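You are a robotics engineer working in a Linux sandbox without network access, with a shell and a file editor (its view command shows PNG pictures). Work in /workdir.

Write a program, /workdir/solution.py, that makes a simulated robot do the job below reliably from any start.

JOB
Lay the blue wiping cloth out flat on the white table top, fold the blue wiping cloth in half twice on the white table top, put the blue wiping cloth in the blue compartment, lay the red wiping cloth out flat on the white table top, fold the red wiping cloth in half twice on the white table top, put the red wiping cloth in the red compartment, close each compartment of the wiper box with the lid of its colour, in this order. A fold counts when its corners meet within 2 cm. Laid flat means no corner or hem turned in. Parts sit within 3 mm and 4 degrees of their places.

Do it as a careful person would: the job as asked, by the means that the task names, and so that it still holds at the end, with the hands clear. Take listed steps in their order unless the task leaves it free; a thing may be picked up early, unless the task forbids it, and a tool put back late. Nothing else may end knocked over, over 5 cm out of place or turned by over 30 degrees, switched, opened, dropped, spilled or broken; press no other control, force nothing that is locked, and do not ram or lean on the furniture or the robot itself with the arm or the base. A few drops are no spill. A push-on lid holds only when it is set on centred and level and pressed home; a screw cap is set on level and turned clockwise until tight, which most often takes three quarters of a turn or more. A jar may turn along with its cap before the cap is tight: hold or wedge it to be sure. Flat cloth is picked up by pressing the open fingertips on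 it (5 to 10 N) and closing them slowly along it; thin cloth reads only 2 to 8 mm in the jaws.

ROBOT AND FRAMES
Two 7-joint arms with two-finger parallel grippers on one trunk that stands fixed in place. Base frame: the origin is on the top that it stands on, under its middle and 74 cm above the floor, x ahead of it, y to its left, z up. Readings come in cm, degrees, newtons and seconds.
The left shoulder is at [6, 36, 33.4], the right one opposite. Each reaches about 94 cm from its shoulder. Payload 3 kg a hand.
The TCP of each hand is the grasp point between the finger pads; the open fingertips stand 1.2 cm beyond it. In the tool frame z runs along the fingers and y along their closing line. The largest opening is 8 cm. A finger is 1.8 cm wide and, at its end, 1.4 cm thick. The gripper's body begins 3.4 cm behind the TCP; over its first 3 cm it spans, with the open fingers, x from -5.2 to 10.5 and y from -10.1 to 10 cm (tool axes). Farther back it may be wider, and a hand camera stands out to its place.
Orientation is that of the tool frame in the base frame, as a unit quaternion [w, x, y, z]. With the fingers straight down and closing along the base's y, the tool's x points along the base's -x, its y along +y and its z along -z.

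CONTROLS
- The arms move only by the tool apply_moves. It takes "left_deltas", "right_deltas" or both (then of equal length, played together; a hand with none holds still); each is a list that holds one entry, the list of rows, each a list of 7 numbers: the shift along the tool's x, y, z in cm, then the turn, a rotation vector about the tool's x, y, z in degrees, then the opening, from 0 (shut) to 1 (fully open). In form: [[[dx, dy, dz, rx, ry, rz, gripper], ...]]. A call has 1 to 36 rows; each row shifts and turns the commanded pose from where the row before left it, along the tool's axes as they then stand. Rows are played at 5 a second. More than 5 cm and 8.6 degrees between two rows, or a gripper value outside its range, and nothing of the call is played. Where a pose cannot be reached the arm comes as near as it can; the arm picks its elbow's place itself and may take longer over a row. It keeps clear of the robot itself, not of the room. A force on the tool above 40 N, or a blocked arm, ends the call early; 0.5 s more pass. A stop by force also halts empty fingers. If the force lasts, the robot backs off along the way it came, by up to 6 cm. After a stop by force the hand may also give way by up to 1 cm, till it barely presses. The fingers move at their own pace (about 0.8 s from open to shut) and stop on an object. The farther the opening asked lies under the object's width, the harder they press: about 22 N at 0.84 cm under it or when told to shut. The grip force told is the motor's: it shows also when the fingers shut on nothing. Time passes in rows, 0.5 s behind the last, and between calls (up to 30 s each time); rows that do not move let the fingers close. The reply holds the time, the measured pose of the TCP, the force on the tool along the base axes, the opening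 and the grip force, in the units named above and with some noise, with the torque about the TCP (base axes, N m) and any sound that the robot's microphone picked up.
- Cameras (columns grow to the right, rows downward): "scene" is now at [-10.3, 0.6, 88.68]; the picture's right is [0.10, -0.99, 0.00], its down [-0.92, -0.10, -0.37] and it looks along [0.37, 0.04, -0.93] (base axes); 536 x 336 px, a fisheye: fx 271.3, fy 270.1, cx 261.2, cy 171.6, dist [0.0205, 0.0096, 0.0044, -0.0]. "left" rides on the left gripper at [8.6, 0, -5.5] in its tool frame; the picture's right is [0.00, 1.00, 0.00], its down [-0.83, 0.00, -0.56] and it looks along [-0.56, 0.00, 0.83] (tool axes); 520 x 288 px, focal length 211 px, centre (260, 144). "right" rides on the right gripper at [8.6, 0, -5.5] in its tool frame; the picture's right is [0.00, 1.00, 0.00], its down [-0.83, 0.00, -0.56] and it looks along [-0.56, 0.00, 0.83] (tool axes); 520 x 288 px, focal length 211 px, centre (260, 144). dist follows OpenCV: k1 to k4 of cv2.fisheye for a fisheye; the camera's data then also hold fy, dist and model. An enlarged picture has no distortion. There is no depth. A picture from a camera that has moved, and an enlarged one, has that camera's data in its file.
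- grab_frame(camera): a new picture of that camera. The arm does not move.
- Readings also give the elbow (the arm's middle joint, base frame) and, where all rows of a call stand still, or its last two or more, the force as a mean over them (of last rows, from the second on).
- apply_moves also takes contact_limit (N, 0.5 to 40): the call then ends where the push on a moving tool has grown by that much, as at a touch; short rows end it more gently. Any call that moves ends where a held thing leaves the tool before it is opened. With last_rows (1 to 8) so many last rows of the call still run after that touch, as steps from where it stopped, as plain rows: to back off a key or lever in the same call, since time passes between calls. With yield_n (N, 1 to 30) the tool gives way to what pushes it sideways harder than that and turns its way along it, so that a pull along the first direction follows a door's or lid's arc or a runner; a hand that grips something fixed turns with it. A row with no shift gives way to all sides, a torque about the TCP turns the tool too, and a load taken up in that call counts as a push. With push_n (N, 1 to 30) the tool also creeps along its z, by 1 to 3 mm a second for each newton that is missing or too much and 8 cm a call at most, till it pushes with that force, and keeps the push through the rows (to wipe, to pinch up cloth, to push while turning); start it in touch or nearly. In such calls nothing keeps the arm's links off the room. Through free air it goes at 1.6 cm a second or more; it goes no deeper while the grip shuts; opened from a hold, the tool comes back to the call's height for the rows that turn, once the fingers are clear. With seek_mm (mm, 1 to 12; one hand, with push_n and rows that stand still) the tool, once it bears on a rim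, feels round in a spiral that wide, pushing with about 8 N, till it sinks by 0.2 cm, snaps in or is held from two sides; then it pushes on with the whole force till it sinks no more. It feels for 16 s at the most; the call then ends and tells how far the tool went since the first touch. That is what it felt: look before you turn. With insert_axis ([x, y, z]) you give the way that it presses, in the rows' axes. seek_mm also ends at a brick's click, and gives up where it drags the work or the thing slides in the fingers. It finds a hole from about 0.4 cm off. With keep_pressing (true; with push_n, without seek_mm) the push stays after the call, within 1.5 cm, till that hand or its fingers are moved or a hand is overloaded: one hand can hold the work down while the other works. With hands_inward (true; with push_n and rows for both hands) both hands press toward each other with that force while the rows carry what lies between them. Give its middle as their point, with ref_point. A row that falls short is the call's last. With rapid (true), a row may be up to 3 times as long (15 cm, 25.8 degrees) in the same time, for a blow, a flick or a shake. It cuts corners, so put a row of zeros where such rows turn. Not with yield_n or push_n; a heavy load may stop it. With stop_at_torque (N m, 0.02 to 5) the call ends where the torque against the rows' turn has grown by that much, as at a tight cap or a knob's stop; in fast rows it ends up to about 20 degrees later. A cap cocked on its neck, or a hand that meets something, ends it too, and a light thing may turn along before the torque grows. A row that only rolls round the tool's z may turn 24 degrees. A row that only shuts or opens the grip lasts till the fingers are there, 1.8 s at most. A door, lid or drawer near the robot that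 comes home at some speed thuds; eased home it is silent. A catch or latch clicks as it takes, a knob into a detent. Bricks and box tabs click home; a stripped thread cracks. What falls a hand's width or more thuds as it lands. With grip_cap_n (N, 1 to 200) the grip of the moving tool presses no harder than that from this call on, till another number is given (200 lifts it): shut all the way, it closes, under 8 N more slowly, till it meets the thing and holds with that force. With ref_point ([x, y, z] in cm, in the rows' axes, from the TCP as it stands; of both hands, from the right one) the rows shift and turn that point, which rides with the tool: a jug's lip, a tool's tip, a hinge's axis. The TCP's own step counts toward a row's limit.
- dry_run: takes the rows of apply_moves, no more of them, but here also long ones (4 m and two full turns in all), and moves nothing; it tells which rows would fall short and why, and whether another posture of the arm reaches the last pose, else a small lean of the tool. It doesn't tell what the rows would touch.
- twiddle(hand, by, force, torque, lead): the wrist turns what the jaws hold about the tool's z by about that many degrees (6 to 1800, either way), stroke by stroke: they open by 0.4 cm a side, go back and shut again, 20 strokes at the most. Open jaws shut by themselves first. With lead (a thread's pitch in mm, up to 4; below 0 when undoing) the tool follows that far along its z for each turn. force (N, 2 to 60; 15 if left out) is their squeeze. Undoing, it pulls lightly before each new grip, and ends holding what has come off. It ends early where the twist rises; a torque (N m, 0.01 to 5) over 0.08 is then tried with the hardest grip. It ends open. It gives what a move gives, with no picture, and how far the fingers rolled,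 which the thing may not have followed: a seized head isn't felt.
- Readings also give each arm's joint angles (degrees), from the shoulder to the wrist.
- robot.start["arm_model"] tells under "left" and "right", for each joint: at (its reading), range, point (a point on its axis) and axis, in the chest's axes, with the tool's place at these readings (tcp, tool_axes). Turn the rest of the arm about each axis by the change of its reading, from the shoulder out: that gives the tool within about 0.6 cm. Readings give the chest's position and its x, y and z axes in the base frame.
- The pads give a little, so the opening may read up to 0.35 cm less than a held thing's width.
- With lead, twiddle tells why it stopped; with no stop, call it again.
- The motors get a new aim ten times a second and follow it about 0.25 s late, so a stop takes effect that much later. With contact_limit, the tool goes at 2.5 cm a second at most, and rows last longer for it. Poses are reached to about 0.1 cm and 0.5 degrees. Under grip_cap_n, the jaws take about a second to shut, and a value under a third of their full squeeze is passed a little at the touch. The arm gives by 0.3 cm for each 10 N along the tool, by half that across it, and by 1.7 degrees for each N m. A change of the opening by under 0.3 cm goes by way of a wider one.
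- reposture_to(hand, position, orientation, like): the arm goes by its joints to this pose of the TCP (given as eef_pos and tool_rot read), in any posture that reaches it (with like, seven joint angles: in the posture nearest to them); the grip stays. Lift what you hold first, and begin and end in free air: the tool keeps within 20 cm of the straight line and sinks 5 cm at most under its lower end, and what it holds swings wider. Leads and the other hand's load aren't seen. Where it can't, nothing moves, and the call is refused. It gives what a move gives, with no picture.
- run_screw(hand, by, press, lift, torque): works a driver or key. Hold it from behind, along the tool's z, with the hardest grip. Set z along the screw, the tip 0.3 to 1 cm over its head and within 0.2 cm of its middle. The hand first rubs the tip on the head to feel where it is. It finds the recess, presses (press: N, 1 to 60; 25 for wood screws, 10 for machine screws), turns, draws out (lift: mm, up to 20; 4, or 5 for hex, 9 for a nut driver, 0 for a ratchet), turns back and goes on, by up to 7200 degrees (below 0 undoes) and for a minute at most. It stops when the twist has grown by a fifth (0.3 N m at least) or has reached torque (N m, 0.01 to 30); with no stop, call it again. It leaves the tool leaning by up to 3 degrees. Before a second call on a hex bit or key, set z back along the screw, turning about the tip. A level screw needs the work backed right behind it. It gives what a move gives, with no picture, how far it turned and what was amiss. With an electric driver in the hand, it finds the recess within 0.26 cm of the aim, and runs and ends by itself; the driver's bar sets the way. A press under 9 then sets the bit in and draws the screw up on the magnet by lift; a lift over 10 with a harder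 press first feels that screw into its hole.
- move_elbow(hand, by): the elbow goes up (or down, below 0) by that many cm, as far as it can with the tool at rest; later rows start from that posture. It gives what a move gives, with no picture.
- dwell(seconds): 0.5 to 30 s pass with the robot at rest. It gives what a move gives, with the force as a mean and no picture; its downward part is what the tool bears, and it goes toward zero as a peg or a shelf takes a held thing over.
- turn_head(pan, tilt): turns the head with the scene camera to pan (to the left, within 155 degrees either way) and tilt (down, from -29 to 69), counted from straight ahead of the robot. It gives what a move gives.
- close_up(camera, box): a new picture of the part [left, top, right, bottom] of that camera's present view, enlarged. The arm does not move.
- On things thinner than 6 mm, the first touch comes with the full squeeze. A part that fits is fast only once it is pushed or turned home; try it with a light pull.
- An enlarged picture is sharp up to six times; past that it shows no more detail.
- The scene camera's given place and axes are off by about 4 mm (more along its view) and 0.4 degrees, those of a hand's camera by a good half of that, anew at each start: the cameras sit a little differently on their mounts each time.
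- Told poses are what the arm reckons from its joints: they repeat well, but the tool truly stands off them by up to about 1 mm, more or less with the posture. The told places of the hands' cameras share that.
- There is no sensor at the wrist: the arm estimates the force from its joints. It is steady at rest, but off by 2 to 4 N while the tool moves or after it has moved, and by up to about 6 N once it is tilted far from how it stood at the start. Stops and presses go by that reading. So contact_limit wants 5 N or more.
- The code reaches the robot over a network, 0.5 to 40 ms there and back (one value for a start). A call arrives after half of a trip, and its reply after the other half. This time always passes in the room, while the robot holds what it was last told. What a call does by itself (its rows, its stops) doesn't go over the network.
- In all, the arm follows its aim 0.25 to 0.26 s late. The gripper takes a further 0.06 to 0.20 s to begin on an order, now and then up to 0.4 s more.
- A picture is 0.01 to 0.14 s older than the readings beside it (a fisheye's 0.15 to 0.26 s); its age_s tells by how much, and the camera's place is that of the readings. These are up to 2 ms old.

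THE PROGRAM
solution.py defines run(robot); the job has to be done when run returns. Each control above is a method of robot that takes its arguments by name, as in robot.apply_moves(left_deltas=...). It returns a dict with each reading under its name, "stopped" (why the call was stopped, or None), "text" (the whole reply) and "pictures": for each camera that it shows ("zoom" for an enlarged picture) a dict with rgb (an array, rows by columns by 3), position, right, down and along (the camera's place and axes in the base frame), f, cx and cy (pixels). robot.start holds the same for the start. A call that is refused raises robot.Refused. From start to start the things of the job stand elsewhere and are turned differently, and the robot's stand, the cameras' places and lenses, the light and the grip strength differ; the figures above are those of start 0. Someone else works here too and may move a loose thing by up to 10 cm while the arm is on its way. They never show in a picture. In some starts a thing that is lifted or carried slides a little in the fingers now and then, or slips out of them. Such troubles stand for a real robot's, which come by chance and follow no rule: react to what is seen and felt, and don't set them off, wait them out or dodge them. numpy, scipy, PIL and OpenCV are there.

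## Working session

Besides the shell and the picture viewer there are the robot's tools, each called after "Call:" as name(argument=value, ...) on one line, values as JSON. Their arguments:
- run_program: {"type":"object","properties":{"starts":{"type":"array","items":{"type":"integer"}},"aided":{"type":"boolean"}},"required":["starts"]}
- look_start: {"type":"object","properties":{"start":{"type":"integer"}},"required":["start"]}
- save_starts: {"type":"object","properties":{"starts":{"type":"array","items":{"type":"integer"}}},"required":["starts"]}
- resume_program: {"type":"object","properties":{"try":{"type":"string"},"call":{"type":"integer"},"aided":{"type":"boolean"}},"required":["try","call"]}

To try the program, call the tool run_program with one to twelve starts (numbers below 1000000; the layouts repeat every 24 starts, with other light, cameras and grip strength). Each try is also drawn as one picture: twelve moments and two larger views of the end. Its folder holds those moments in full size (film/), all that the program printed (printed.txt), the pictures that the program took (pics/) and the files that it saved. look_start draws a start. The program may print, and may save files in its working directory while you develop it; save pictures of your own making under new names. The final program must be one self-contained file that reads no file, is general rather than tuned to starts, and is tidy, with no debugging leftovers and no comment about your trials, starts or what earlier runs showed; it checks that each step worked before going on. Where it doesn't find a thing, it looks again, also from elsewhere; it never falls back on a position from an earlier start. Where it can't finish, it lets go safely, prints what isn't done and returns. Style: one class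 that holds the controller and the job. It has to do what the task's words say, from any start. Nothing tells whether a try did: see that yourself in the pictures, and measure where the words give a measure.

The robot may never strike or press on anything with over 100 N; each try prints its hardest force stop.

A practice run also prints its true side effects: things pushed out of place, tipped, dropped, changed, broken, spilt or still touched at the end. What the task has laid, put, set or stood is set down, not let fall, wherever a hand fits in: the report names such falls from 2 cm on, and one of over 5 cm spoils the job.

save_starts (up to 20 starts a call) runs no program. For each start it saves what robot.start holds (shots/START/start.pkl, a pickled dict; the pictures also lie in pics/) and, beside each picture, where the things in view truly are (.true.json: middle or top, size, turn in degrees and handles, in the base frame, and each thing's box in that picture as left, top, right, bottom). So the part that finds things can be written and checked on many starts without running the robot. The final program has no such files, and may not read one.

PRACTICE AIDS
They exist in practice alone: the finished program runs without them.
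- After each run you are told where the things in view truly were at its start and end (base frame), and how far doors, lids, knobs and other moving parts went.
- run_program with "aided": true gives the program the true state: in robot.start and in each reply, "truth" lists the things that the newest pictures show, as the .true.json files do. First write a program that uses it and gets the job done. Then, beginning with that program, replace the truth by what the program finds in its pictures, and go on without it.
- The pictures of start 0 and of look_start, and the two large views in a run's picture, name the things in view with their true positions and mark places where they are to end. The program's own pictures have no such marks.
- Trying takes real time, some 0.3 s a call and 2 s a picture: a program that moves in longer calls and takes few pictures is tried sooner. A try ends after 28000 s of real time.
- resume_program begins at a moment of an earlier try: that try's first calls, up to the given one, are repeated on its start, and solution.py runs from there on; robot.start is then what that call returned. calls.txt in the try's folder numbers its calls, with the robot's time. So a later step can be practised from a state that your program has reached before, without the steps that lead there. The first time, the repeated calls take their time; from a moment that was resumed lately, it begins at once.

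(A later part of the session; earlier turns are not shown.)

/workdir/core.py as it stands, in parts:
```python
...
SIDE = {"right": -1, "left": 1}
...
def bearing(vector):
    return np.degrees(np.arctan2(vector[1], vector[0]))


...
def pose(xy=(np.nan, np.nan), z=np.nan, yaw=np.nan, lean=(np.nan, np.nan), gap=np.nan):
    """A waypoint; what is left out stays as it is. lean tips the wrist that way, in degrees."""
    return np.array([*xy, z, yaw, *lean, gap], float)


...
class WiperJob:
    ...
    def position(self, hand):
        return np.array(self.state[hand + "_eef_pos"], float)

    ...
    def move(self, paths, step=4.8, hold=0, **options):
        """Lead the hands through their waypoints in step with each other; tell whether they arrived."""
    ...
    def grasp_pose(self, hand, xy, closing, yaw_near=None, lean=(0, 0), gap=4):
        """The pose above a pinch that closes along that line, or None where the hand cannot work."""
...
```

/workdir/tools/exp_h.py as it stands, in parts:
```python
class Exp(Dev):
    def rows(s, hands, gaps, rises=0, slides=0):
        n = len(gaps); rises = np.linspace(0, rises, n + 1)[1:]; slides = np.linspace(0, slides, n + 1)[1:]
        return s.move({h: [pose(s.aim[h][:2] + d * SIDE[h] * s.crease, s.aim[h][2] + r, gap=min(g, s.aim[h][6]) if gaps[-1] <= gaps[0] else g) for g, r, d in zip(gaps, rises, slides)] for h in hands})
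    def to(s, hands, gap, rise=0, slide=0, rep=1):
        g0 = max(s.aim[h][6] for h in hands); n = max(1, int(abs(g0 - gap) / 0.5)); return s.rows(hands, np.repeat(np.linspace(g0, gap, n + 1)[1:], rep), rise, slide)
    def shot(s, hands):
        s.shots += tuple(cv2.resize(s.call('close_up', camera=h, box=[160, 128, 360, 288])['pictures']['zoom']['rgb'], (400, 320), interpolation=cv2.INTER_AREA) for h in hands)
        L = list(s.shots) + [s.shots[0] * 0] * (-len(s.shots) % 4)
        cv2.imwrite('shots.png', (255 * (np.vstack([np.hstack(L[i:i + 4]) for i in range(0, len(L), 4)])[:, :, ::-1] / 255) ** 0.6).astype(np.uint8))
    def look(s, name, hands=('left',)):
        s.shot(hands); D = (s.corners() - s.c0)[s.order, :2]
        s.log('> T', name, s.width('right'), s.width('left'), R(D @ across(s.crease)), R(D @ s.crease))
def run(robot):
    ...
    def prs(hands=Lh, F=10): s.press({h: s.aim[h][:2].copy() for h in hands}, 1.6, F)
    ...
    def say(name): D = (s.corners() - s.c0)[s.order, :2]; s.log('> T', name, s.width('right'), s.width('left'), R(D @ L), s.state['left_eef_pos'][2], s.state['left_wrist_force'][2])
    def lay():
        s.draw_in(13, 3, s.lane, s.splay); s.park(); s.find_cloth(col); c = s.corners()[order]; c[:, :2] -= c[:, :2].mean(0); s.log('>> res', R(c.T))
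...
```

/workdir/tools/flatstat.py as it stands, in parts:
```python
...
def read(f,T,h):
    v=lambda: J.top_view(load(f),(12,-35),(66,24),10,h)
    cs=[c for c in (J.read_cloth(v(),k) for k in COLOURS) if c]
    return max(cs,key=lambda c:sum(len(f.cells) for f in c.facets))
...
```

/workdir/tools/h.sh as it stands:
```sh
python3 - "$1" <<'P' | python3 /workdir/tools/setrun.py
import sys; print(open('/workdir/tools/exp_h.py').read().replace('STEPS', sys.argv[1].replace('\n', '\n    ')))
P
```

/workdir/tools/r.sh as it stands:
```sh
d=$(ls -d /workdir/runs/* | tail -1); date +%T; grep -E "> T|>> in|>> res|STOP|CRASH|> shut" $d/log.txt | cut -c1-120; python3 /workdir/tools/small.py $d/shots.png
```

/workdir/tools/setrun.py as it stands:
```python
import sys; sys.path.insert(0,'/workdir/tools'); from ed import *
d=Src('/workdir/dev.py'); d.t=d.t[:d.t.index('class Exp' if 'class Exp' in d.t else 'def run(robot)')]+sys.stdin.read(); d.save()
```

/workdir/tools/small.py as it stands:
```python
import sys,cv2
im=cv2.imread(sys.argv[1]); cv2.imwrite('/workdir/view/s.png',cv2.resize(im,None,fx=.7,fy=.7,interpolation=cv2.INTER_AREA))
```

```bash
cd /workdir; bash tools/r.sh
```

```text
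01:28:52
[7 217|24] > T 1.5 7.5 1.44 [0.9,0.5,-1.6,-1.1] 1.65 7.9
[12 222|41] > T wide 7.5 7.47 [0.0,-0.2,-0.7,-0.3] 1.66 7.2
[14 229|63] > T 1.8 1.8 1.71 [2.5,2.4,-3.4,-3.2] [-0.1,-0.0,0.6,0.6]
[17 241|93] > T back 1.8 3.63 [1.6,1.4,-2.7,-2.3] [-1.0,-1.2,-0.1,-0.1]
[21 245|105] > T 1.8 1.8 1.83 [2.3,2.0,-3.8,-3.2] [-0.2,-0.4,0.8,0.6]
[22 247|111] > T shut 0.45 0.39 [2.9,2.2,-3.8,-3.3] 1.69 7.2
[24 248|116] > T up 0.45 0.36 [3.1,2.4,-3.4,-2.9] [-0.3,-0.7,0.4,0.3]
[27 251|128] >> in 0.45 0.36 [2.1,0.3,1.7,0.6] y [1.1,-0.3,1.1,-0.2]
```

View /workdir/view/s.png

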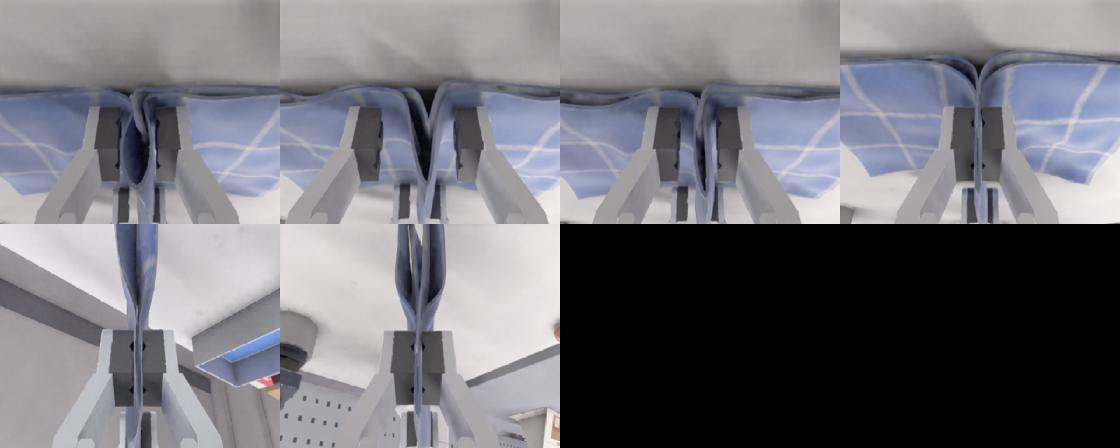

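```bash
cd /workdir; python3 - <<'E'
t=open('tools/exp_h.py').read()
t=t.replace("    def lay():","""    def G(h, y, gap, splay=16): return s.grasp_pose(h, mid + y * crease, L, bearing(crease) - 90 - 90 * SIDE[h], splay * SIDE[h] * crease, gap)
    def down(hands, F=10):
        s.move({h: [pose(z=4.4), pose(z=2.4)] for h in hands}, step=3, hold=1); prs(hands, F); z0.update({h: s.position(h)[2] for h in hands})
    def lay():""")
t=t.replace("box=[160, 128, 360, 288]","box=s.box").replace("class Exp(Dev):","class Exp(Dev):\n    box = [160, 128, 360, 288]; splay = 16")
open('tools/exp_h.py','w').write(t)
E
bash tools/h.sh "l = G('left', 13, 8, 16); l[2] = 5; s.travel({'right': G('right', -1, 8), 'left': l}); s.box = [160, 0, 360, 160]; down(Rh); s.look('8'); s.to(Rh,6); s.look('6'); s.to(Rh,4); s.look('4'); s.to(Rh,1.6); s.look('1.6'); shut(Rh); s.look('0'); up(1.5,None); s.look('up'); up(3,None); s.look('up3'); up(.3,None); opn(4,Rh); s.look('open')"
```

```text
(no output)
```

Call:
resume_program(try="040_start3", call=97, aided=true)

```text
start 3: the program ran to its end; ended at 231 s after 22 calls; force stops 0; side effects: wiper blue is still touched; picture: runs/075_start3/film.png
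truly, at the start (base frame, cm): blue wiping cloth middle [48.5, -15.3, 1.8], its own corners [[47.1, -16.9, 0.1], [41.3, -9.3, 3.0], [44.9, -18.1, 5.2], [58.4, -21.1, 0.1]], 25% lying open; white table top top [19.5, 11.0, 0.0], turned 90.0 degrees; blue compartment top [48.3, 39.0, 0.4], turned 90.0 degrees; red wiping cloth middle [22.5, -16.7, 1.5], its own corners [[23.2, -27.4, 0.1], [26.2, -18.1, 0.1], [31.3, -6.5, 0.1], [14.7, -11.4, 0.1]], 32% lying open; red compartment top [28.7, 39.0, 0.4], turned 90.0 degrees; blue lid middle [14.7, 65.6, 1.8], turned 129.0 degrees; red lid middle [48.7, 61.6, 1.8], turned 94.0 degrees
truly, at the end (base frame, cm): blue wiping cloth middle [40.9, -3.6, 0.5], its own corners [[53.4, -10.6, 0.4], [53.4, -10.5, 0.6], [36.7, 10.4, 0.4], [37.0, 10.2, 0.3]], 43% lying open; white table top top [19.5, 11.0, 0.0], turned 90.0 degrees; blue compartment top [48.3, 39.0, 0.4], turned 90.0 degrees; red wiping cloth middle [47.6, -47.1, 2.2], its own corners [[45.8, -52.2, 0.1], [52.6, -44.9, 0.1], [56.3, -51.2, 0.5], [48.3, -45.9, 0.2]], 19% lying open; red compartment top [28.7, 39.0, 0.4], turned 90.0 degrees; blue lid middle [14.7, 65.6, 1.8], turned 129.0 degrees; red lid middle [48.7, 61.6, 1.8], turned 94.0 degrees; wiper box middle [38.5, 39.0, 2.5], turned 90.0 degrees
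```

```bash
cd /workdir; bash tools/r.sh
```

```text
01:31:45
[7 213|11] > T 8 7.98 8.01 [0.0,0.0,0.0,0.1] [0.0,0.0,0.0,0.1]
[9 215|19] > T 6 5.94 8.01 [0.5,0.5,-0.6,-0.6] [-0.7,-0.7,-0.4,-0.4]
[11 217|26] > T 4 3.87 8.01 [1.3,1.3,-1.5,-1.4] [-0.9,-0.9,-0.5,-0.5]
[13 220|35] > T 1.6 1.56 8.01 [2.0,2.0,-1.9,-1.9] [-1.7,-1.5,-1.6,-1.4]
[15 225|53] > T 0 0.42 8.01 [2.1,2.2,-2.2,-2.2] [-1.8,-1.7,-1.4,-1.3]
[17 227|58] > T up 0.39 8.01 [2.3,2.3,-2.3,-2.3] [-1.8,-1.8,-1.3,-1.1]
[19 228|62] > T up3 0.39 8.01 [2.8,2.8,-3.1,-3.0] [-2.2,-2.1,-1.0,-0.9]
[22 231|74] > T open 3.99 8.01 [0.8,0.9,-2.1,-2.1] [-2.6,-2.5,-1.1,-0.9]
```

View /workdir/view/s.png

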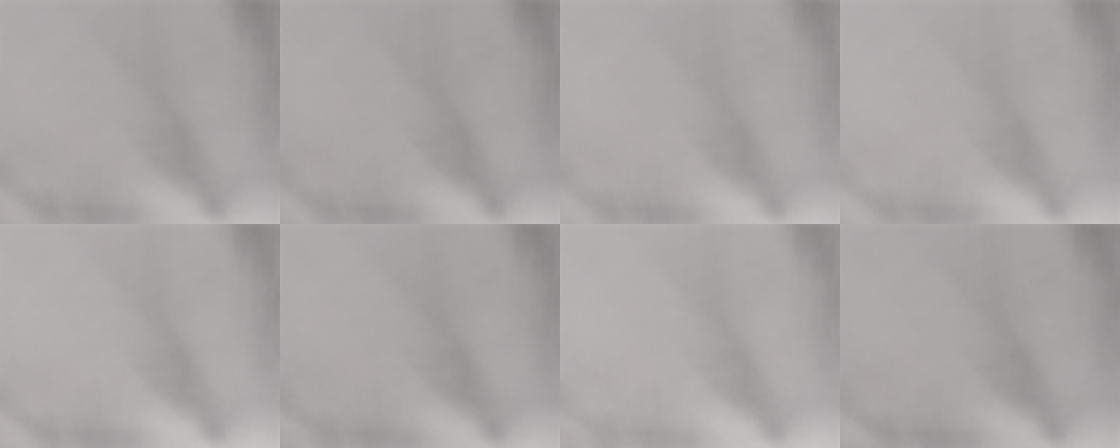

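```bash
cd /workdir; bash tools/h.sh "l = G('left', 10.5, 8, 22); l[2] = 5.5; s.travel({'right': G('right', 0, 8, 20), 'left': l}); down(Rh); s.look('8'); s.to(Rh,6); s.look('6'); s.to(Rh,4); s.look('4'); s.to(Rh,1.6); s.look('1.6'); shut(Rh); s.look('0'); up(1.5,None); s.look('up'); up(3,None); s.look('up3'); up(.6,None); opn(3,Rh); s.look('open')"
```

```text
(no output)
```

Call:
resume_program(try="040_start3", call=97, aided=true)

```text
start 3: the program ran to its end; ended at 229 s after 22 calls; force stops 0; side effects: none; picture: runs/076_start3/film.png
truly, at the start (base frame, cm): blue wiping cloth middle [48.5, -15.3, 1.8], its own corners [[47.1, -16.9, 0.1], [41.3, -9.3, 3.0], [44.9, -18.1, 5.2], [58.4, -21.1, 0.1]], 25% lying open; white table top top [19.5, 11.0, 0.0], turned 90.0 degrees; blue compartment top [48.3, 39.0, 0.4], turned 90.0 degrees; red wiping cloth middle [22.5, -16.7, 1.5], its own corners [[23.2, -27.4, 0.1], [26.2, -18.1, 0.1], [31.3, -6.5, 0.1], [14.7, -11.4, 0.1]], 32% lying open; red compartment top [28.7, 39.0, 0.4], turned 90.0 degrees; blue lid middle [14.7, 65.6, 1.8], turned 129.0 degrees; red lid middle [48.7, 61.6, 1.8], turned 94.0 degrees
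truly, at the end (base frame, cm): blue wiping cloth middle [41.2, -2.8, 0.6], its own corners [[54.1, -8.4, 0.5], [53.8, -7.8, 0.5], [38.0, 10.4, 0.5], [37.5, 11.2, 0.2]], 42% lying open; white table top top [19.5, 11.0, 0.0], turned 90.0 degrees; blue compartment top [48.3, 39.0, 0.4], turned 90.0 degrees; red wiping cloth middle [47.6, -47.1, 2.2], its own corners [[45.8, -52.2, 0.1], [52.6, -44.9, 0.1], [56.3, -51.2, 0.5], [48.3, -45.9, 0.2]], 19% lying open; red compartment top [28.7, 39.0, 0.4], turned 90.0 degrees; blue lid middle [14.7, 65.6, 1.8], turned 129.0 degrees; red lid middle [48.7, 61.6, 1.8], turned 94.0 degrees; wiper box middle [38.5, 39.0, 2.5], turned 90.0 degrees
```

```bash
cd /workdir; bash tools/r.sh
```

```text
01:33:29
[7 213|11] > T 8 7.98 8.01 [0.0,0.0,0.0,0.1] [0.0,0.0,0.0,0.1]
[9 217|20] > T 6 5.97 8.01 [0.8,0.8,-1.0,-0.9] [-0.1,-0.1,0.1,0.1]
[11 219|27] > T 4 3.9 8.01 [1.8,1.8,-1.9,-1.8] [-0.2,-0.0,0.1,0.1]
[13 222|36] > T 1.6 1.56 8.01 [2.7,2.4,-2.8,-1.7] [-0.3,-0.3,-0.3,0.1]
[15 224|42] > T 0 0.3 8.01 [2.9,2.5,-3.0,-1.8] [-0.5,-0.4,-0.4,-0.0]
[17 225|47] > T up 0.3 8.01 [2.7,2.2,-3.0,-1.8] [-0.5,-0.5,-0.2,0.0]
[19 226|53] > T up3 0.3 8.01 [3.3,2.6,-3.6,-2.3] [-0.4,-0.5,-0.2,0.1]
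[22 229|62] > T open 3.0 8.01 [2.6,2.1,-3.0,-1.7] [-0.5,-0.6,-0.1,0.1]
```

View /workdir/view/s.png

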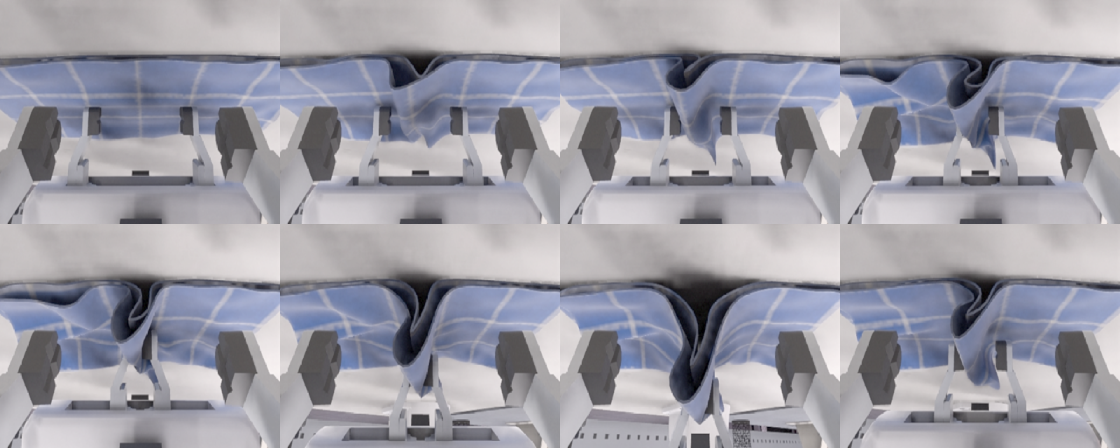

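```bash
cd /workdir; bash tools/h.sh "begin((5.6,4.4),20,(3.8,6.2)); s.to(Rh,4.4); s.to(HANDS,2.2); s.look('2.2'); s.to(Rh,1.2); shut(Rh); up(None,.8); opn(5); s.look('0'); up(1.5,1.2); s.look('1.5'); up(3,1.5); s.look('3'); up(4.5,2); s.look('4.5'); s.to(Lh,1.5); s.look('1.5'); shut(); hang()"
```

```text
(no output)
```

Call:
resume_program(try="040_start3", call=97, aided=true)

```text
start 3: the program ran to its end; ended at 248 s after 26 calls; force stops 0; side effects: wiper blue is still touched; picture: runs/077_start3/film.png
truly, at the start (base frame, cm): blue wiping cloth middle [48.5, -15.3, 1.8], its own corners [[47.1, -16.9, 0.1], [41.3, -9.3, 3.0], [44.9, -18.1, 5.2], [58.4, -21.1, 0.1]], 25% lying open; white table top top [19.5, 11.0, 0.0], turned 90.0 degrees; blue compartment top [48.3, 39.0, 0.4], turned 90.0 degrees; red wiping cloth middle [22.5, -16.7, 1.5], its own corners [[23.2, -27.4, 0.1], [26.2, -18.1, 0.1], [31.3, -6.5, 0.1], [14.7, -11.4, 0.1]], 32% lying open; red compartment top [28.7, 39.0, 0.4], turned 90.0 degrees; blue lid middle [14.7, 65.6, 1.8], turned 129.0 degrees; red lid middle [48.7, 61.6, 1.8], turned 94.0 degrees
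truly, at the end (base frame, cm): blue wiping cloth middle [40.3, -3.7, 12.8], its own corners [[43.9, -1.4, 3.2], [45.9, -1.2, 5.8], [43.8, 0.3, 5.5], [42.9, -0.4, 3.4]], 8% lying open; white table top top [19.5, 11.0, 0.0], turned 90.0 degrees; blue compartment top [48.3, 39.0, 0.4], turned 90.0 degrees; red wiping cloth middle [47.6, -47.1, 2.2], its own corners [[45.8, -52.2, 0.1], [52.6, -44.9, 0.1], [56.3, -51.2, 0.5], [48.3, -45.9, 0.2]], 19% lying open; red compartment top [28.7, 39.0, 0.4], turned 90.0 degrees; blue lid middle [14.7, 65.6, 1.8], turned 129.0 degrees; red lid middle [48.7, 61.6, 1.8], turned 94.0 degrees; wiper box middle [38.5, 39.0, 2.5], turned 90.0 degrees
```

```bash
cd /workdir; bash tools/r.sh
```

```text
01:36:47
[9 227|64] > T 2.2 2.22 2.22 [1.1,1.2,-1.4,-1.3] [-0.5,-0.4,-0.0,0.0]
[14 232|83] > T 0 0.93 5.04 [1.1,1.1,-1.7,-1.4] [-1.1,-1.0,-0.5,-0.2]
[16 234|89] > T 1.5 0.9 5.04 [1.1,1.1,-1.9,-1.6] [-1.1,-1.0,-0.6,-0.2]
[18 235|94] > T 3 0.9 5.04 [1.3,1.3,-2.3,-2.1] [-1.1,-1.1,-0.8,-0.6]
[20 236|98] > T 4.5 0.9 5.04 [2.0,1.7,-3.0,-2.7] [-1.5,-1.5,-1.3,-1.0]
[22 244|118] > T 1.5 0.9 1.47 [3.0,2.0,-3.0,-2.8] [-1.0,-1.4,-1.3,-1.0]
[26 248|131] >> in 0.9 0.33 [1.9,-0.6,1.7,-0.4] y [-1.4,-3.1,-2.0,-3.1]
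```

View /workdir/view/s.png

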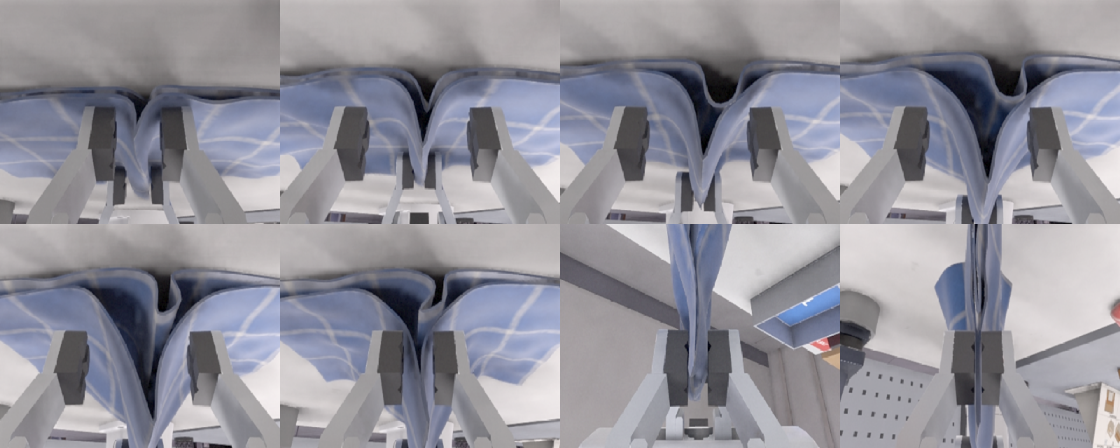

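```bash
cd /workdir && wc -l core.py dev.py && sed -n 1,420p core.py
```

```text
  997 core.py
  161 dev.py
 1158 total
"""Flatten, fold and stow two wiping cloths, then close the wiper box with its two lids."""
import re
from itertools import chain, product
from types import SimpleNamespace

import cv2
import numpy as np
from scipy.spatial.transform import Rotation

HANDS = ("right", "left")
COLOURS = ("blue", "red")
SIDE = {"right": -1, "left": 1}
SHOULDER = {"right": np.array([6.0, -36.0]), "left": np.array([6.0, 36.0])}
PARK = {"right": (53, -44), "left": (47, 62)}
REST_POSTURE = [-15, 10, 0, 135, 0, 35, -105]
AHEAD, LEFT = np.eye(2)
WAYS = np.array([(1, 0), (0, 1), (-1, 0), (0, -1)])
CLOTH, CELL = 30.0, 5.0         # side of a cloth and of one square of its check, cm
OPENING, RIM, PITCH = 18.4, 5.0, 19.6       # a compartment: inner side, wall height, distance to the other one
LID, LID_TOP, SEATED = 19.0, 0.95, 5.25     # a lid: side, height of its plate on the table and on the box
TOUCH = 1.4                     # height of the TCP when the fingertips meet one layer of cloth
GIVE = 0.03                     # how far an arm gives along its tool, cm for each newton
EMPTY = 0.08                    # shut jaws that read less than this hold nothing
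# The way of the TCP that trails a hanging cloth out on the table: distance before the end, and height.
TRAIL = ((46.5, 39), (39, 35.8), (30, 29), (19.5, 20.5), (11.2, 12.7), (5.5, 6), (3, 2.7), (0, 2.7))
# The way of the TCP that lays a folded cloth into a compartment: distance past its middle, and height.
STOW_LAY = ((-25, 5), (-18, 5), (-11.5, 10.5), (-7, 10.5), (-1.5, 8.5), (5.4, 5.5), (4.3, 2.9))


def unit(vector):
    return np.asarray(vector, float) / (np.linalg.norm(vector) + 1e-9)


def across(vector):
    return np.array([-vector[1], vector[0]])


def bearing(vector):
    return np.degrees(np.arctan2(vector[1], vector[0]))


def heading(degrees):
    return np.array([np.cos(np.radians(degrees)), np.sin(np.radians(degrees))])


def nearest_turn(angle, to, period):
    return (angle - to + period / 2) % period - period / 2 + to


def disc(size):
    return cv2.getStructuringElement(cv2.MORPH_ELLIPSE, (int(size) | 1, int(size) | 1))


def pose(xy=(np.nan, np.nan), z=np.nan, yaw=np.nan, lean=(np.nan, np.nan), gap=np.nan):
    """A waypoint; what is left out stays as it is. lean tips the wrist that way, in degrees."""
    return np.array([*xy, z, yaw, *lean, gap], float)


def attitude(waypoint):
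    """The tool's orientation at a waypoint: fingers down, turned by yaw, then leant."""
    return (Rotation.from_rotvec([-waypoint[5], waypoint[4], 0], degrees=True)
            * Rotation.from_euler("z", waypoint[3], degrees=True) * Rotation.from_quat([0, 1, 0, 0]))


class WiperJob:
    """The controller of the robot and the job that it does."""

    def __init__(self, robot):
        self.robot = robot
        self.state = dict(robot.start)
        self.aim = {hand: pose(yaw=0, gap=8) for hand in HANDS}
        for hand in HANDS:
            self.adopt_pose(hand)
        self.scene = None                   # the newest picture of the scene camera
        self.scene_shift = np.zeros(2)      # error of the scene camera on the table, from the hand cameras
        self.hand_errors = {hand: np.zeros(3) for hand in HANDS}    # of each hand's camera, along its own axes
        self.seats = {}                     # where each compartment was last seen
        self.lids, self.lid_rests = {}, {}  # where each lid was last set down, and where it lay at first
        self.table_end = None               # x of the far edge of the table
        self.held_edge = np.zeros(2)        # the way that the edge last held points, as the cloth was laid down
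        self.chance = np.random.default_rng(0)      # varies the choice among pinches that are about as good

    @property
    def box_side(self):
        """y of the box wall that faces the cloths."""
        return min(seat.middle[1] for seat in self.seats.values()) - PITCH / 2

    @property
    def lane(self):
        """y of the middle of the place where cloths are worked."""
        return self.box_side - 31

    # ------------------------------------------------------------------ motion

    def call(self, control, **arguments):
        reply = getattr(self.robot, control)(**arguments)
        self.state.update(reply)
        return reply

    def position(self, hand):
        return np.array(self.state[hand + "_eef_pos"], float)

    def width(self, hand):
        return self.state[hand + "_gripper_width"]

    def adopt_pose(self, hand):
        """Take the measured pose as the one that the next rows start from."""
        turn = Rotation.from_quat(np.roll(self.state[hand + "_tool_rot"], -1))
        up = turn.apply([0, 0, -1])
        lean = unit(up[:2]) * np.degrees(np.arccos(min(1.0, up[2])))
        upright = Rotation.from_rotvec([lean[1], -lean[0], 0], degrees=True) * turn
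        yaw = nearest_turn(bearing(upright.apply([-1, 0, 0])), self.aim[hand][3], 360)
        place = self.position(hand)
        self.aim[hand] = pose(place[:2], place[2], yaw, lean, self.aim[hand][6])

    def move(self, paths, step=4.8, hold=0, **options):
        """Lead the hands through their waypoints in step with each other; tell whether they arrived."""
        tracks = {hand: [self.aim[hand]] for hand in paths}
        for index in range(max(map(len, paths.values()))):
            goals, count = {}, 1
            for hand, path in paths.items():
                last, goal = tracks[hand][-1], path[min(index, len(path) - 1)]
                goals[hand] = np.where(np.isnan(goal), last, goal)
                change = goals[hand] - last
                count = max(count, np.linalg.norm(change[:3]) / step, np.linalg.norm(change[3:6]) / 7.5,
                            -change[6] / (2.5 * step))
            for hand, track in tracks.items():
                track.extend(np.linspace(track[-1], goals[hand], int(np.ceil(count)) + 1)[1:])
        tracks = {hand: np.array(track + track[-1:] * hold) for hand, track in tracks.items()}
        while True:
            done, stopped = self.play({hand: track[:37] for hand, track in tracks.items()}, options)
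            tracks = {hand: track[done:] for hand, track in tracks.items()}
            if stopped and not ("left the tool" in stopped and self.holding(paths)):
                return False
            if all(len(track) == 1 for track in tracks.values()):
                return True
            if stopped:         # only a spare pleat has slid out of the jaws
                return self.move({hand: track[1:] for hand, track in tracks.items()}, step, **options)

    def play(self, tracks, options):
        """Play one call's worth of poses; give the number of rows done, and the reason if they ended short."""
        rows = {hand + "_deltas": [[[*attitude(a).inv().apply(b[:3] - a[:3]).tolist(),
                                     *(attitude(a).inv() * attitude(b)).as_rotvec(degrees=True).tolist(),
                                     float(np.clip(b[6] / 8, 0, 1))] for a, b in zip(track, track[1:])]]
                for hand, track in tracks.items()}
        stopped = self.call("apply_moves", **rows, **options)["stopped"]
        last_row = re.search(r"row (\d+)", stopped or "")
        done = min(int(last_row[1]) if last_row else 36, *(len(track) - 1 for track in tracks.values()))
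        short = [hand for hand, track in tracks.items() if np.linalg.norm(track[-1, :3] - self.position(hand)) > 1.5]
        for hand, track in tracks.items():
            self.aim[hand] = track[done]
            if stopped or hand in short:
                self.adopt_pose(hand)
        return done, stopped or ("fell short" if short else None)

    @staticmethod
    def easy_lean(hand, xy):
        """Near its own shoulder an arm reaches the table only with the wrist leant outward."""
        outward = xy - SHOULDER[hand]
        return unit(outward) * np.clip(2.5 * (33 - np.linalg.norm(outward)), 0, 38)

    def arc(self, hand, goal, clear):
        """Waypoints that lift a hand to a clear height and swing it round its shoulder to the goal."""
        start = self.aim[hand].copy()
        start[2] = max(start[2], clear)
        goal = np.where(np.isnan(goal), start, goal)
        first, last = start[:2] - SHOULDER[hand], goal[:2] - SHOULDER[hand]
        shares = np.linspace(0, 1, 2 + int(abs(bearing(last) - bearing(first)) // 25))
        path = [start + share * (goal - start) for share in shares]
        for share, point in zip(shares, path):
            reach = np.interp(share, [0, 1], [np.linalg.norm(first), np.linalg.norm(last)])
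            point[:2] = SHOULDER[hand] + reach * heading(np.interp(share, [0, 1], [bearing(first), bearing(last)]))
        return path

    def travel(self, goals, clear=10):
        return self.move({hand: self.arc(hand, goal, clear) for hand, goal in goals.items()})

    def park(self):
        """Take both open hands out of the scene camera's way, with the elbows in their rest posture."""
        self.let_go()
        goals = {hand: pose(PARK[hand], 17, -90 * SIDE[hand], (0, 0), 4) for hand in HANDS}
        away = {hand: goal for hand, goal in goals.items() if np.abs(self.aim[hand] - goal).max() > 1}
        if away:
            self.travel(away)
        for hand, goal in goals.items():
            astray = np.linalg.norm(self.position(hand) - goal[:3]) > 2
            if astray or abs(self.state[hand + "_joint angles"][2]) > 20:
                try:
                    self.call("reposture_to", hand=hand, position=goal[:3].tolist(),
                              orientation=np.roll(attitude(goal).as_quat(), 1).tolist(), like=REST_POSTURE)
                    self.aim[hand] = goal
                    self.adopt_pose(hand)
                except self.robot.Refused:
                    self.travel({hand: goal}, clear=20)

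    # ------------------------------------------------------------------ pictures

    @staticmethod
    def project(camera, points):
        rays = np.asarray(points, float) - camera["position"]
        x, y, z = rays @ camera["right"], rays @ camera["down"], rays @ camera["along"]
        if camera.get("model") == "fisheye":
            radius = np.hypot(x, y) + 1e-9
            angle = np.arctan2(radius, z)
            scale = angle * np.polyval([*camera["dist"][::-1], 1], angle ** 2) / radius
        else:
            scale = 1 / np.maximum(z, 1e-3)
        return np.stack([camera["cx"] + camera["f"] * x * scale,
                         camera["cy"] + camera.get("fy", camera["f"]) * y * scale], -1)

    def picture(self, name):
        camera = dict(self.call("grab_frame", camera=name)["pictures"][name])
        axes = [camera[key] for key in ("right", "down", "along")]
        camera["position"] = camera["position"] + self.hand_errors.get(name, np.zeros(3)) @ axes
        return camera

    def centre_camera(self, hand):
        """The two fingers mirror each other: where their axis lies in the picture tells how far aside the camera sits."""
        camera = self.picture(hand)
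        column, row = self.project(camera, self.position(hand))
        band = camera["rgb"][int(row) - 12:int(row) + 25].astype(np.float32).mean(2)
        edges = np.abs(cv2.Sobel(np.log(band + 10), -1, 1, 0))
        match = cv2.matchTemplate(edges[:, 110:-110], cv2.flip(edges[:, 140:-140], 1), cv2.TM_CCOEFF_NORMED)
        axis = (edges.shape[1] - 1 + match.argmax() - 30) / 2
        depth = (self.position(hand) - camera["position"]) @ camera["along"]
        self.hand_errors[hand][0] += (column - axis) * depth / camera["f"]

    def top_view(self, camera, low, high, scale, height=0.2, shift=(0, 0)):
        """The picture drawn onto a level plane; columns run along x and rows along y, scale a cm."""
        x, y = np.meshgrid(*(np.arange(low[k], high[k], 1 / scale) - shift[k] for k in (0, 1)))
        pixels = self.project(camera, np.stack([x, y, np.full_like(x, height)], -1)).astype(np.float32)
        image = cv2.remap(np.ascontiguousarray(camera["rgb"]), pixels, None, cv2.INTER_LINEAR)
        image = cv2.GaussianBlur(image.astype(np.float32), (0, 0), 0.07 * scale)
        bright = image.max(2)
        table = (bright - image.min(2) < 0.25 * bright) & (bright > 30)
        white = np.median(image[table & (bright >= np.median(bright[table]))], 0) if table.any() else 160
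        return SimpleNamespace(image=image / white, low=np.asarray(low, float), scale=scale, height=height)

    @staticmethod
    def tint(view, colour):
        """How blue or how red each pixel is, whatever its brightness."""
        red, green, blue = np.moveaxis(view.image, 2, 0)
        strong, weak = (blue, red) if colour == "blue" else (red, np.maximum(green, blue))
        return (strong - weak) / (strong + weak + 0.1)

    def painted(self, view, colour, least):
        """Where a view has at least that much of the colour, with lettering and thin lines closed over."""
        mask = (self.tint(view, colour) > least).astype(np.uint8)
        mask = cv2.morphologyEx(mask, cv2.MORPH_CLOSE, disc(1.1 * view.scale))
        return cv2.morphologyEx(mask, cv2.MORPH_OPEN, disc(1.5 * view.scale))

    @staticmethod
    def sample(view, layer, points):
        """A layer of a view at these points of the table; zero outside of the view."""
        x, y = np.moveaxis(np.round((points - view.low) * view.scale).astype(int), -1, 0)
        inside = (x >= 0) & (y >= 0) & (x < layer.shape[1]) & (y < layer.shape[0])
        return layer[y * inside, x * inside] * inside

    @staticmethod
    def outlines(view, mask, least):
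        """The outlines, in cm, of the patches of a mask that cover at least that area; largest first."""
        contours = cv2.findContours(mask.astype(np.uint8), cv2.RETR_LIST, cv2.CHAIN_APPROX_NONE)[0]
        outlines = [(contour[:, 0] / view.scale + view.low).astype(np.float32) for contour in contours]
        return sorted((line for line in outlines if cv2.contourArea(line) >= least), key=cv2.contourArea, reverse=True)

    def survey(self):
        """Take a scene picture; find the box and the far edge of the table in it, which bound the work place."""
        self.scene = self.picture("scene")
        view = self.top_view(self.scene, (5, 10), (70, 80), 3, 0.4, self.scene_shift)
        blues, reds = ([np.percentile(line, 90, axis=0) - OPENING / 2 + 0.2
                        for line in self.outlines(view, self.painted(view, colour, 0.3), 120)] for colour in COLOURS)
        pairs = [pair for pair in product(blues, reds) if np.linalg.norm(pair[0] - pair[1] - PITCH * AHEAD) < 5]
        if not pairs:
            return False
        if not self.seats or all(np.linalg.norm(self.seats[colour].middle - middle) > 2.5
                                 for colour, middle in zip(COLOURS, pairs[0])):
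            self.seats = {colour: SimpleNamespace(middle=middle, angle=0.0) for colour, middle in zip(COLOURS, pairs[0])}
        if self.table_end is None:
            view = self.top_view(self.scene, (50, self.lane - 20), (75, self.lane + 25), 4, height=0)
            bright = np.median(view.image.mean(2), 0)
            self.table_end = 50 + (np.argmax(bright[:-4] - bright[4:]) + 2) / 4
        return True

    # ------------------------------------------------------------------ seeing cloth

    def mark_cloth(self, view, colour):
        """Add to a view where the cloth is, and where it is without the white lines of its check."""
        tint = self.tint(view, colour)
        view.mask = cv2.morphologyEx((tint > 0.2).astype(np.uint8), cv2.MORPH_CLOSE, disc(1.1 * view.scale))
        plain = (tint > 0.2) & (tint > 0.72 * cv2.morphologyEx(tint, cv2.MORPH_CLOSE, disc(1.3 * view.scale)))
        view.plain = cv2.morphologyEx(plain.astype(np.uint8), cv2.MORPH_OPEN, disc(0.7 * view.scale))
        return view

    def rough_outline(self, colour):
        view = self.top_view(self.scene, (5, -60), (self.table_end + 5, self.box_side - 0.5), 3, shift=self.scene_shift)
        outlines = self.outlines(view, self.mark_cloth(view, colour).mask, 40)
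        return outlines[0] if outlines else None

    def find_cloth(self, colour):
        """A sharp top view of the cloth with its outline and its flat facets, or None."""
        for pan in (None, -35, 25, 0):
            if pan is not None:
                self.call("turn_head", pan=pan, tilt=58)
            self.survey()
            outline = self.rough_outline(colour)
            if outline is None:
                continue
            low, high = outline.min(0) - 4, outline.max(0) + 4
            pixels = self.project(self.scene, np.c_[outline - self.scene_shift, np.zeros(len(outline))])
            size = np.array(self.scene["rgb"].shape[1::-1])
            half = min(np.ptp(pixels, axis=0).max() / 2 + 10, size[1] / 2)
            middle = np.clip((pixels.min(0) + pixels.max(0)) / 2, half, size - half)
            box = [int(value) for value in (*(middle - half), *(middle + half))]
            zoom = self.call("close_up", camera="scene", box=box)["pictures"]["zoom"]
            height = np.interp(cv2.contourArea(outline), [230, 430, 800], [1.0, 0.5, 0.2])
            cloth = self.read_cloth(self.top_view(zoom, low, high, 10, height, self.scene_shift), colour)
            if cloth:
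                return cloth
        return None

    def read_cloth(self, view, colour):
        outlines = self.outlines(view, self.mark_cloth(view, colour).mask, 40)
        if not outlines:
            return None
        moments = cv2.moments(outlines[0])
        view.colour, view.outline, view.area = colour, outlines[0], moments["m00"]
        view.middle = np.array([moments["m10"], moments["m01"]]) / moments["m00"]
        view.facets = self.facets(view)
        return view

    def facets(self, view):
        """The flat pieces of a cloth, largest first: whole squares of the check that share one lattice."""
        squares = []
        for outline in self.outlines(view, view.plain, 12):
            middle, sides, angle = cv2.minAreaRect(outline)
            if 3.5 < min(sides) and max(sides) < 5.4 and cv2.contourArea(outline) > 0.8 * sides[0] * sides[1]:
                squares.append((np.array(middle), angle))
        facets = []
        while squares:
            found = [(*squares.pop(), (0, 0))]
            for middle, angle, cell in found:
                for turn, (di, dj) in enumerate(WAYS):
                    expected = middle + CELL * heading(angle + 90 * turn)
                    for index, (other, other_angle) in enumerate(squares):
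                        other_angle = nearest_turn(other_angle, angle, 90)
                        if np.linalg.norm(other - expected) < 0.9 and abs(other_angle - angle) < 12:
                            found.append((squares.pop(index)[0], other_angle, (cell[0] + di, cell[1] + dj)))
                            break
            middles, angles, cells = (np.array(column) for column in zip(*found))
            seen, ideal = (middles - middles.mean(0)) @ [1, 1j], (cells - cells.mean(0)) @ [1, 1j]
            first = heading(np.angle(seen @ ideal.conj(), deg=True) if len(found) > 1 else angles[0])
            axes = np.array([first, across(first)])
            facets.append(SimpleNamespace(axes=axes, cells=cells, middles=middles,
                                          origin=middles.mean(0) - CELL * cells.mean(0) @ axes))
        return sorted(facets, key=lambda facet: -len(facet.cells))

    def borders_table(self, cloth, middle, outward):
        """Whether bare table lies beyond that side of a square of the check."""
        band = [middle + depth * outward + along * across(outward) for depth in (3.2, 4.2) for along in (-1.5, 0, 1.5)]
        return self.sample(cloth, cloth.mask, np.array(band)).sum() <= 1

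    def hems(self, cloth):
        """Stretches of the outline that run along a row of flat squares; free counts the squares that reach it."""
        hems = []
        for facet, way in product(cloth.facets, WAYS):
            outward = way @ facet.axes
            row = facet.middles[facet.cells @ way == (facet.cells @ way).max()]
            places = (cloth.outline - row.mean(0)) @ np.transpose([outward, across(outward)])
            places = np.roll(places, -np.argmin(np.hypot(places[:, 0] - CELL / 2, 4 * places[:, 1])), 0)
            astray = np.abs(places[:, 0] - places[0, 0]) > 1.6 + 0.12 * np.abs(places[:, 1])
            if 1 < places[0, 0] < 7 and astray.any():
                hems.append(SimpleNamespace(middle=row.mean(0), outward=outward, squares=len(row),
                                            places=places[np.arange(-np.argmax(astray[::-1]), np.argmax(astray))],
                                            free=sum(self.borders_table(cloth, middle, outward) for middle in row)))
        return hems

    def rectangle(self, cloth, cells):
        """Where the largest facet lies if it spans that many squares, and how far the outline strays from that."""
        if not cloth.facets:
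            return None
        facet = cloth.facets[0]
        span = np.ptp(facet.cells, axis=0) + 1
        if sorted(span) != sorted(cells):
            return None
        middle = facet.origin + CELL * (facet.cells.min(0) + facet.cells.max(0)) / 2 @ facet.axes
        border = [np.roll([side, along], k) for k in (0, 1) for side in (-1, 1) for along in np.linspace(-1, 1, 31)]
        border = middle + (border * (span * CELL / 2 - 0.25)) @ facet.axes
        # Hems stand up a little, so the scene camera sees them farther off than the squares.
        depths = np.array([cv2.pointPolygonTest(cloth.outline, tuple(point + 0.3 * AHEAD), True) for point in border])
        return SimpleNamespace(middle=middle, axes=facet.axes[np.argsort(-span)], squares=len(facet.cells),
                               border=border, depths=depths, lack=-depths.min(), excess=depths.max())

    def fits(self, cloth, cells, lack, excess):
        """Whether the cloth lies as a rectangle of that many squares, with its edge no farther in or out than that."""
        shape = self.rectangle(cloth, cells)
        return bool(shape) and shape.squares >= 0.83 * np.prod(cells) and shape.lack < lack and shape.excess < excess

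    def read_pad(self, view):
        """The top of a cloth folded twice: a square whose four white lines run on between eight more plain ones."""
        lines = [np.roll([side, along], k) for k in (0, 1) for side in (-2.5, 2.5) for along in np.linspace(-6.3, 6.3, 25)]
        insides = list(product((-5.8, -4, 0, 4, 5.8), repeat=2))
        far_from_lines = cv2.erode(view.plain, disc(1.3 * view.scale))
        for facet in view.facets:
            for middle in facet.middles:
                if (self.sample(view, far_from_lines, middle + lines @ facet.axes).mean() < 0.05
                        and self.sample(view, view.plain, middle + insides @ facet.axes).mean() > 0.9):
                    return SimpleNamespace(middle=middle, axes=facet.axes, view=view)
        return None

    def neat_pad(self, cloth):
        """The cloth as seen from straight above, if it is folded twice and its layers cover each other; else None."""
        view = self.top_view(self.look_down(cloth.middle), cloth.middle - 12, cloth.middle + 12, 10, 0.9)
        pad = self.read_cloth(view, cloth.colour) and self.read_pad(view)
        if not pad:
            return None
        pad.spine = max(*pad.axes, *-pad.axes, key=lambda axis: axis @ self.held_edge)
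        places = (view.outline - pad.middle) @ np.transpose([pad.spine, across(pad.spine)])
        self.extents = np.r_[places.max(0), -places.min(0)]
        # What the upper half has too much at the spine, the lower half lacks at the hems.
        return pad if np.abs(places).max() < 9.2 and places[:, 0].max() < 8.4 else None
```

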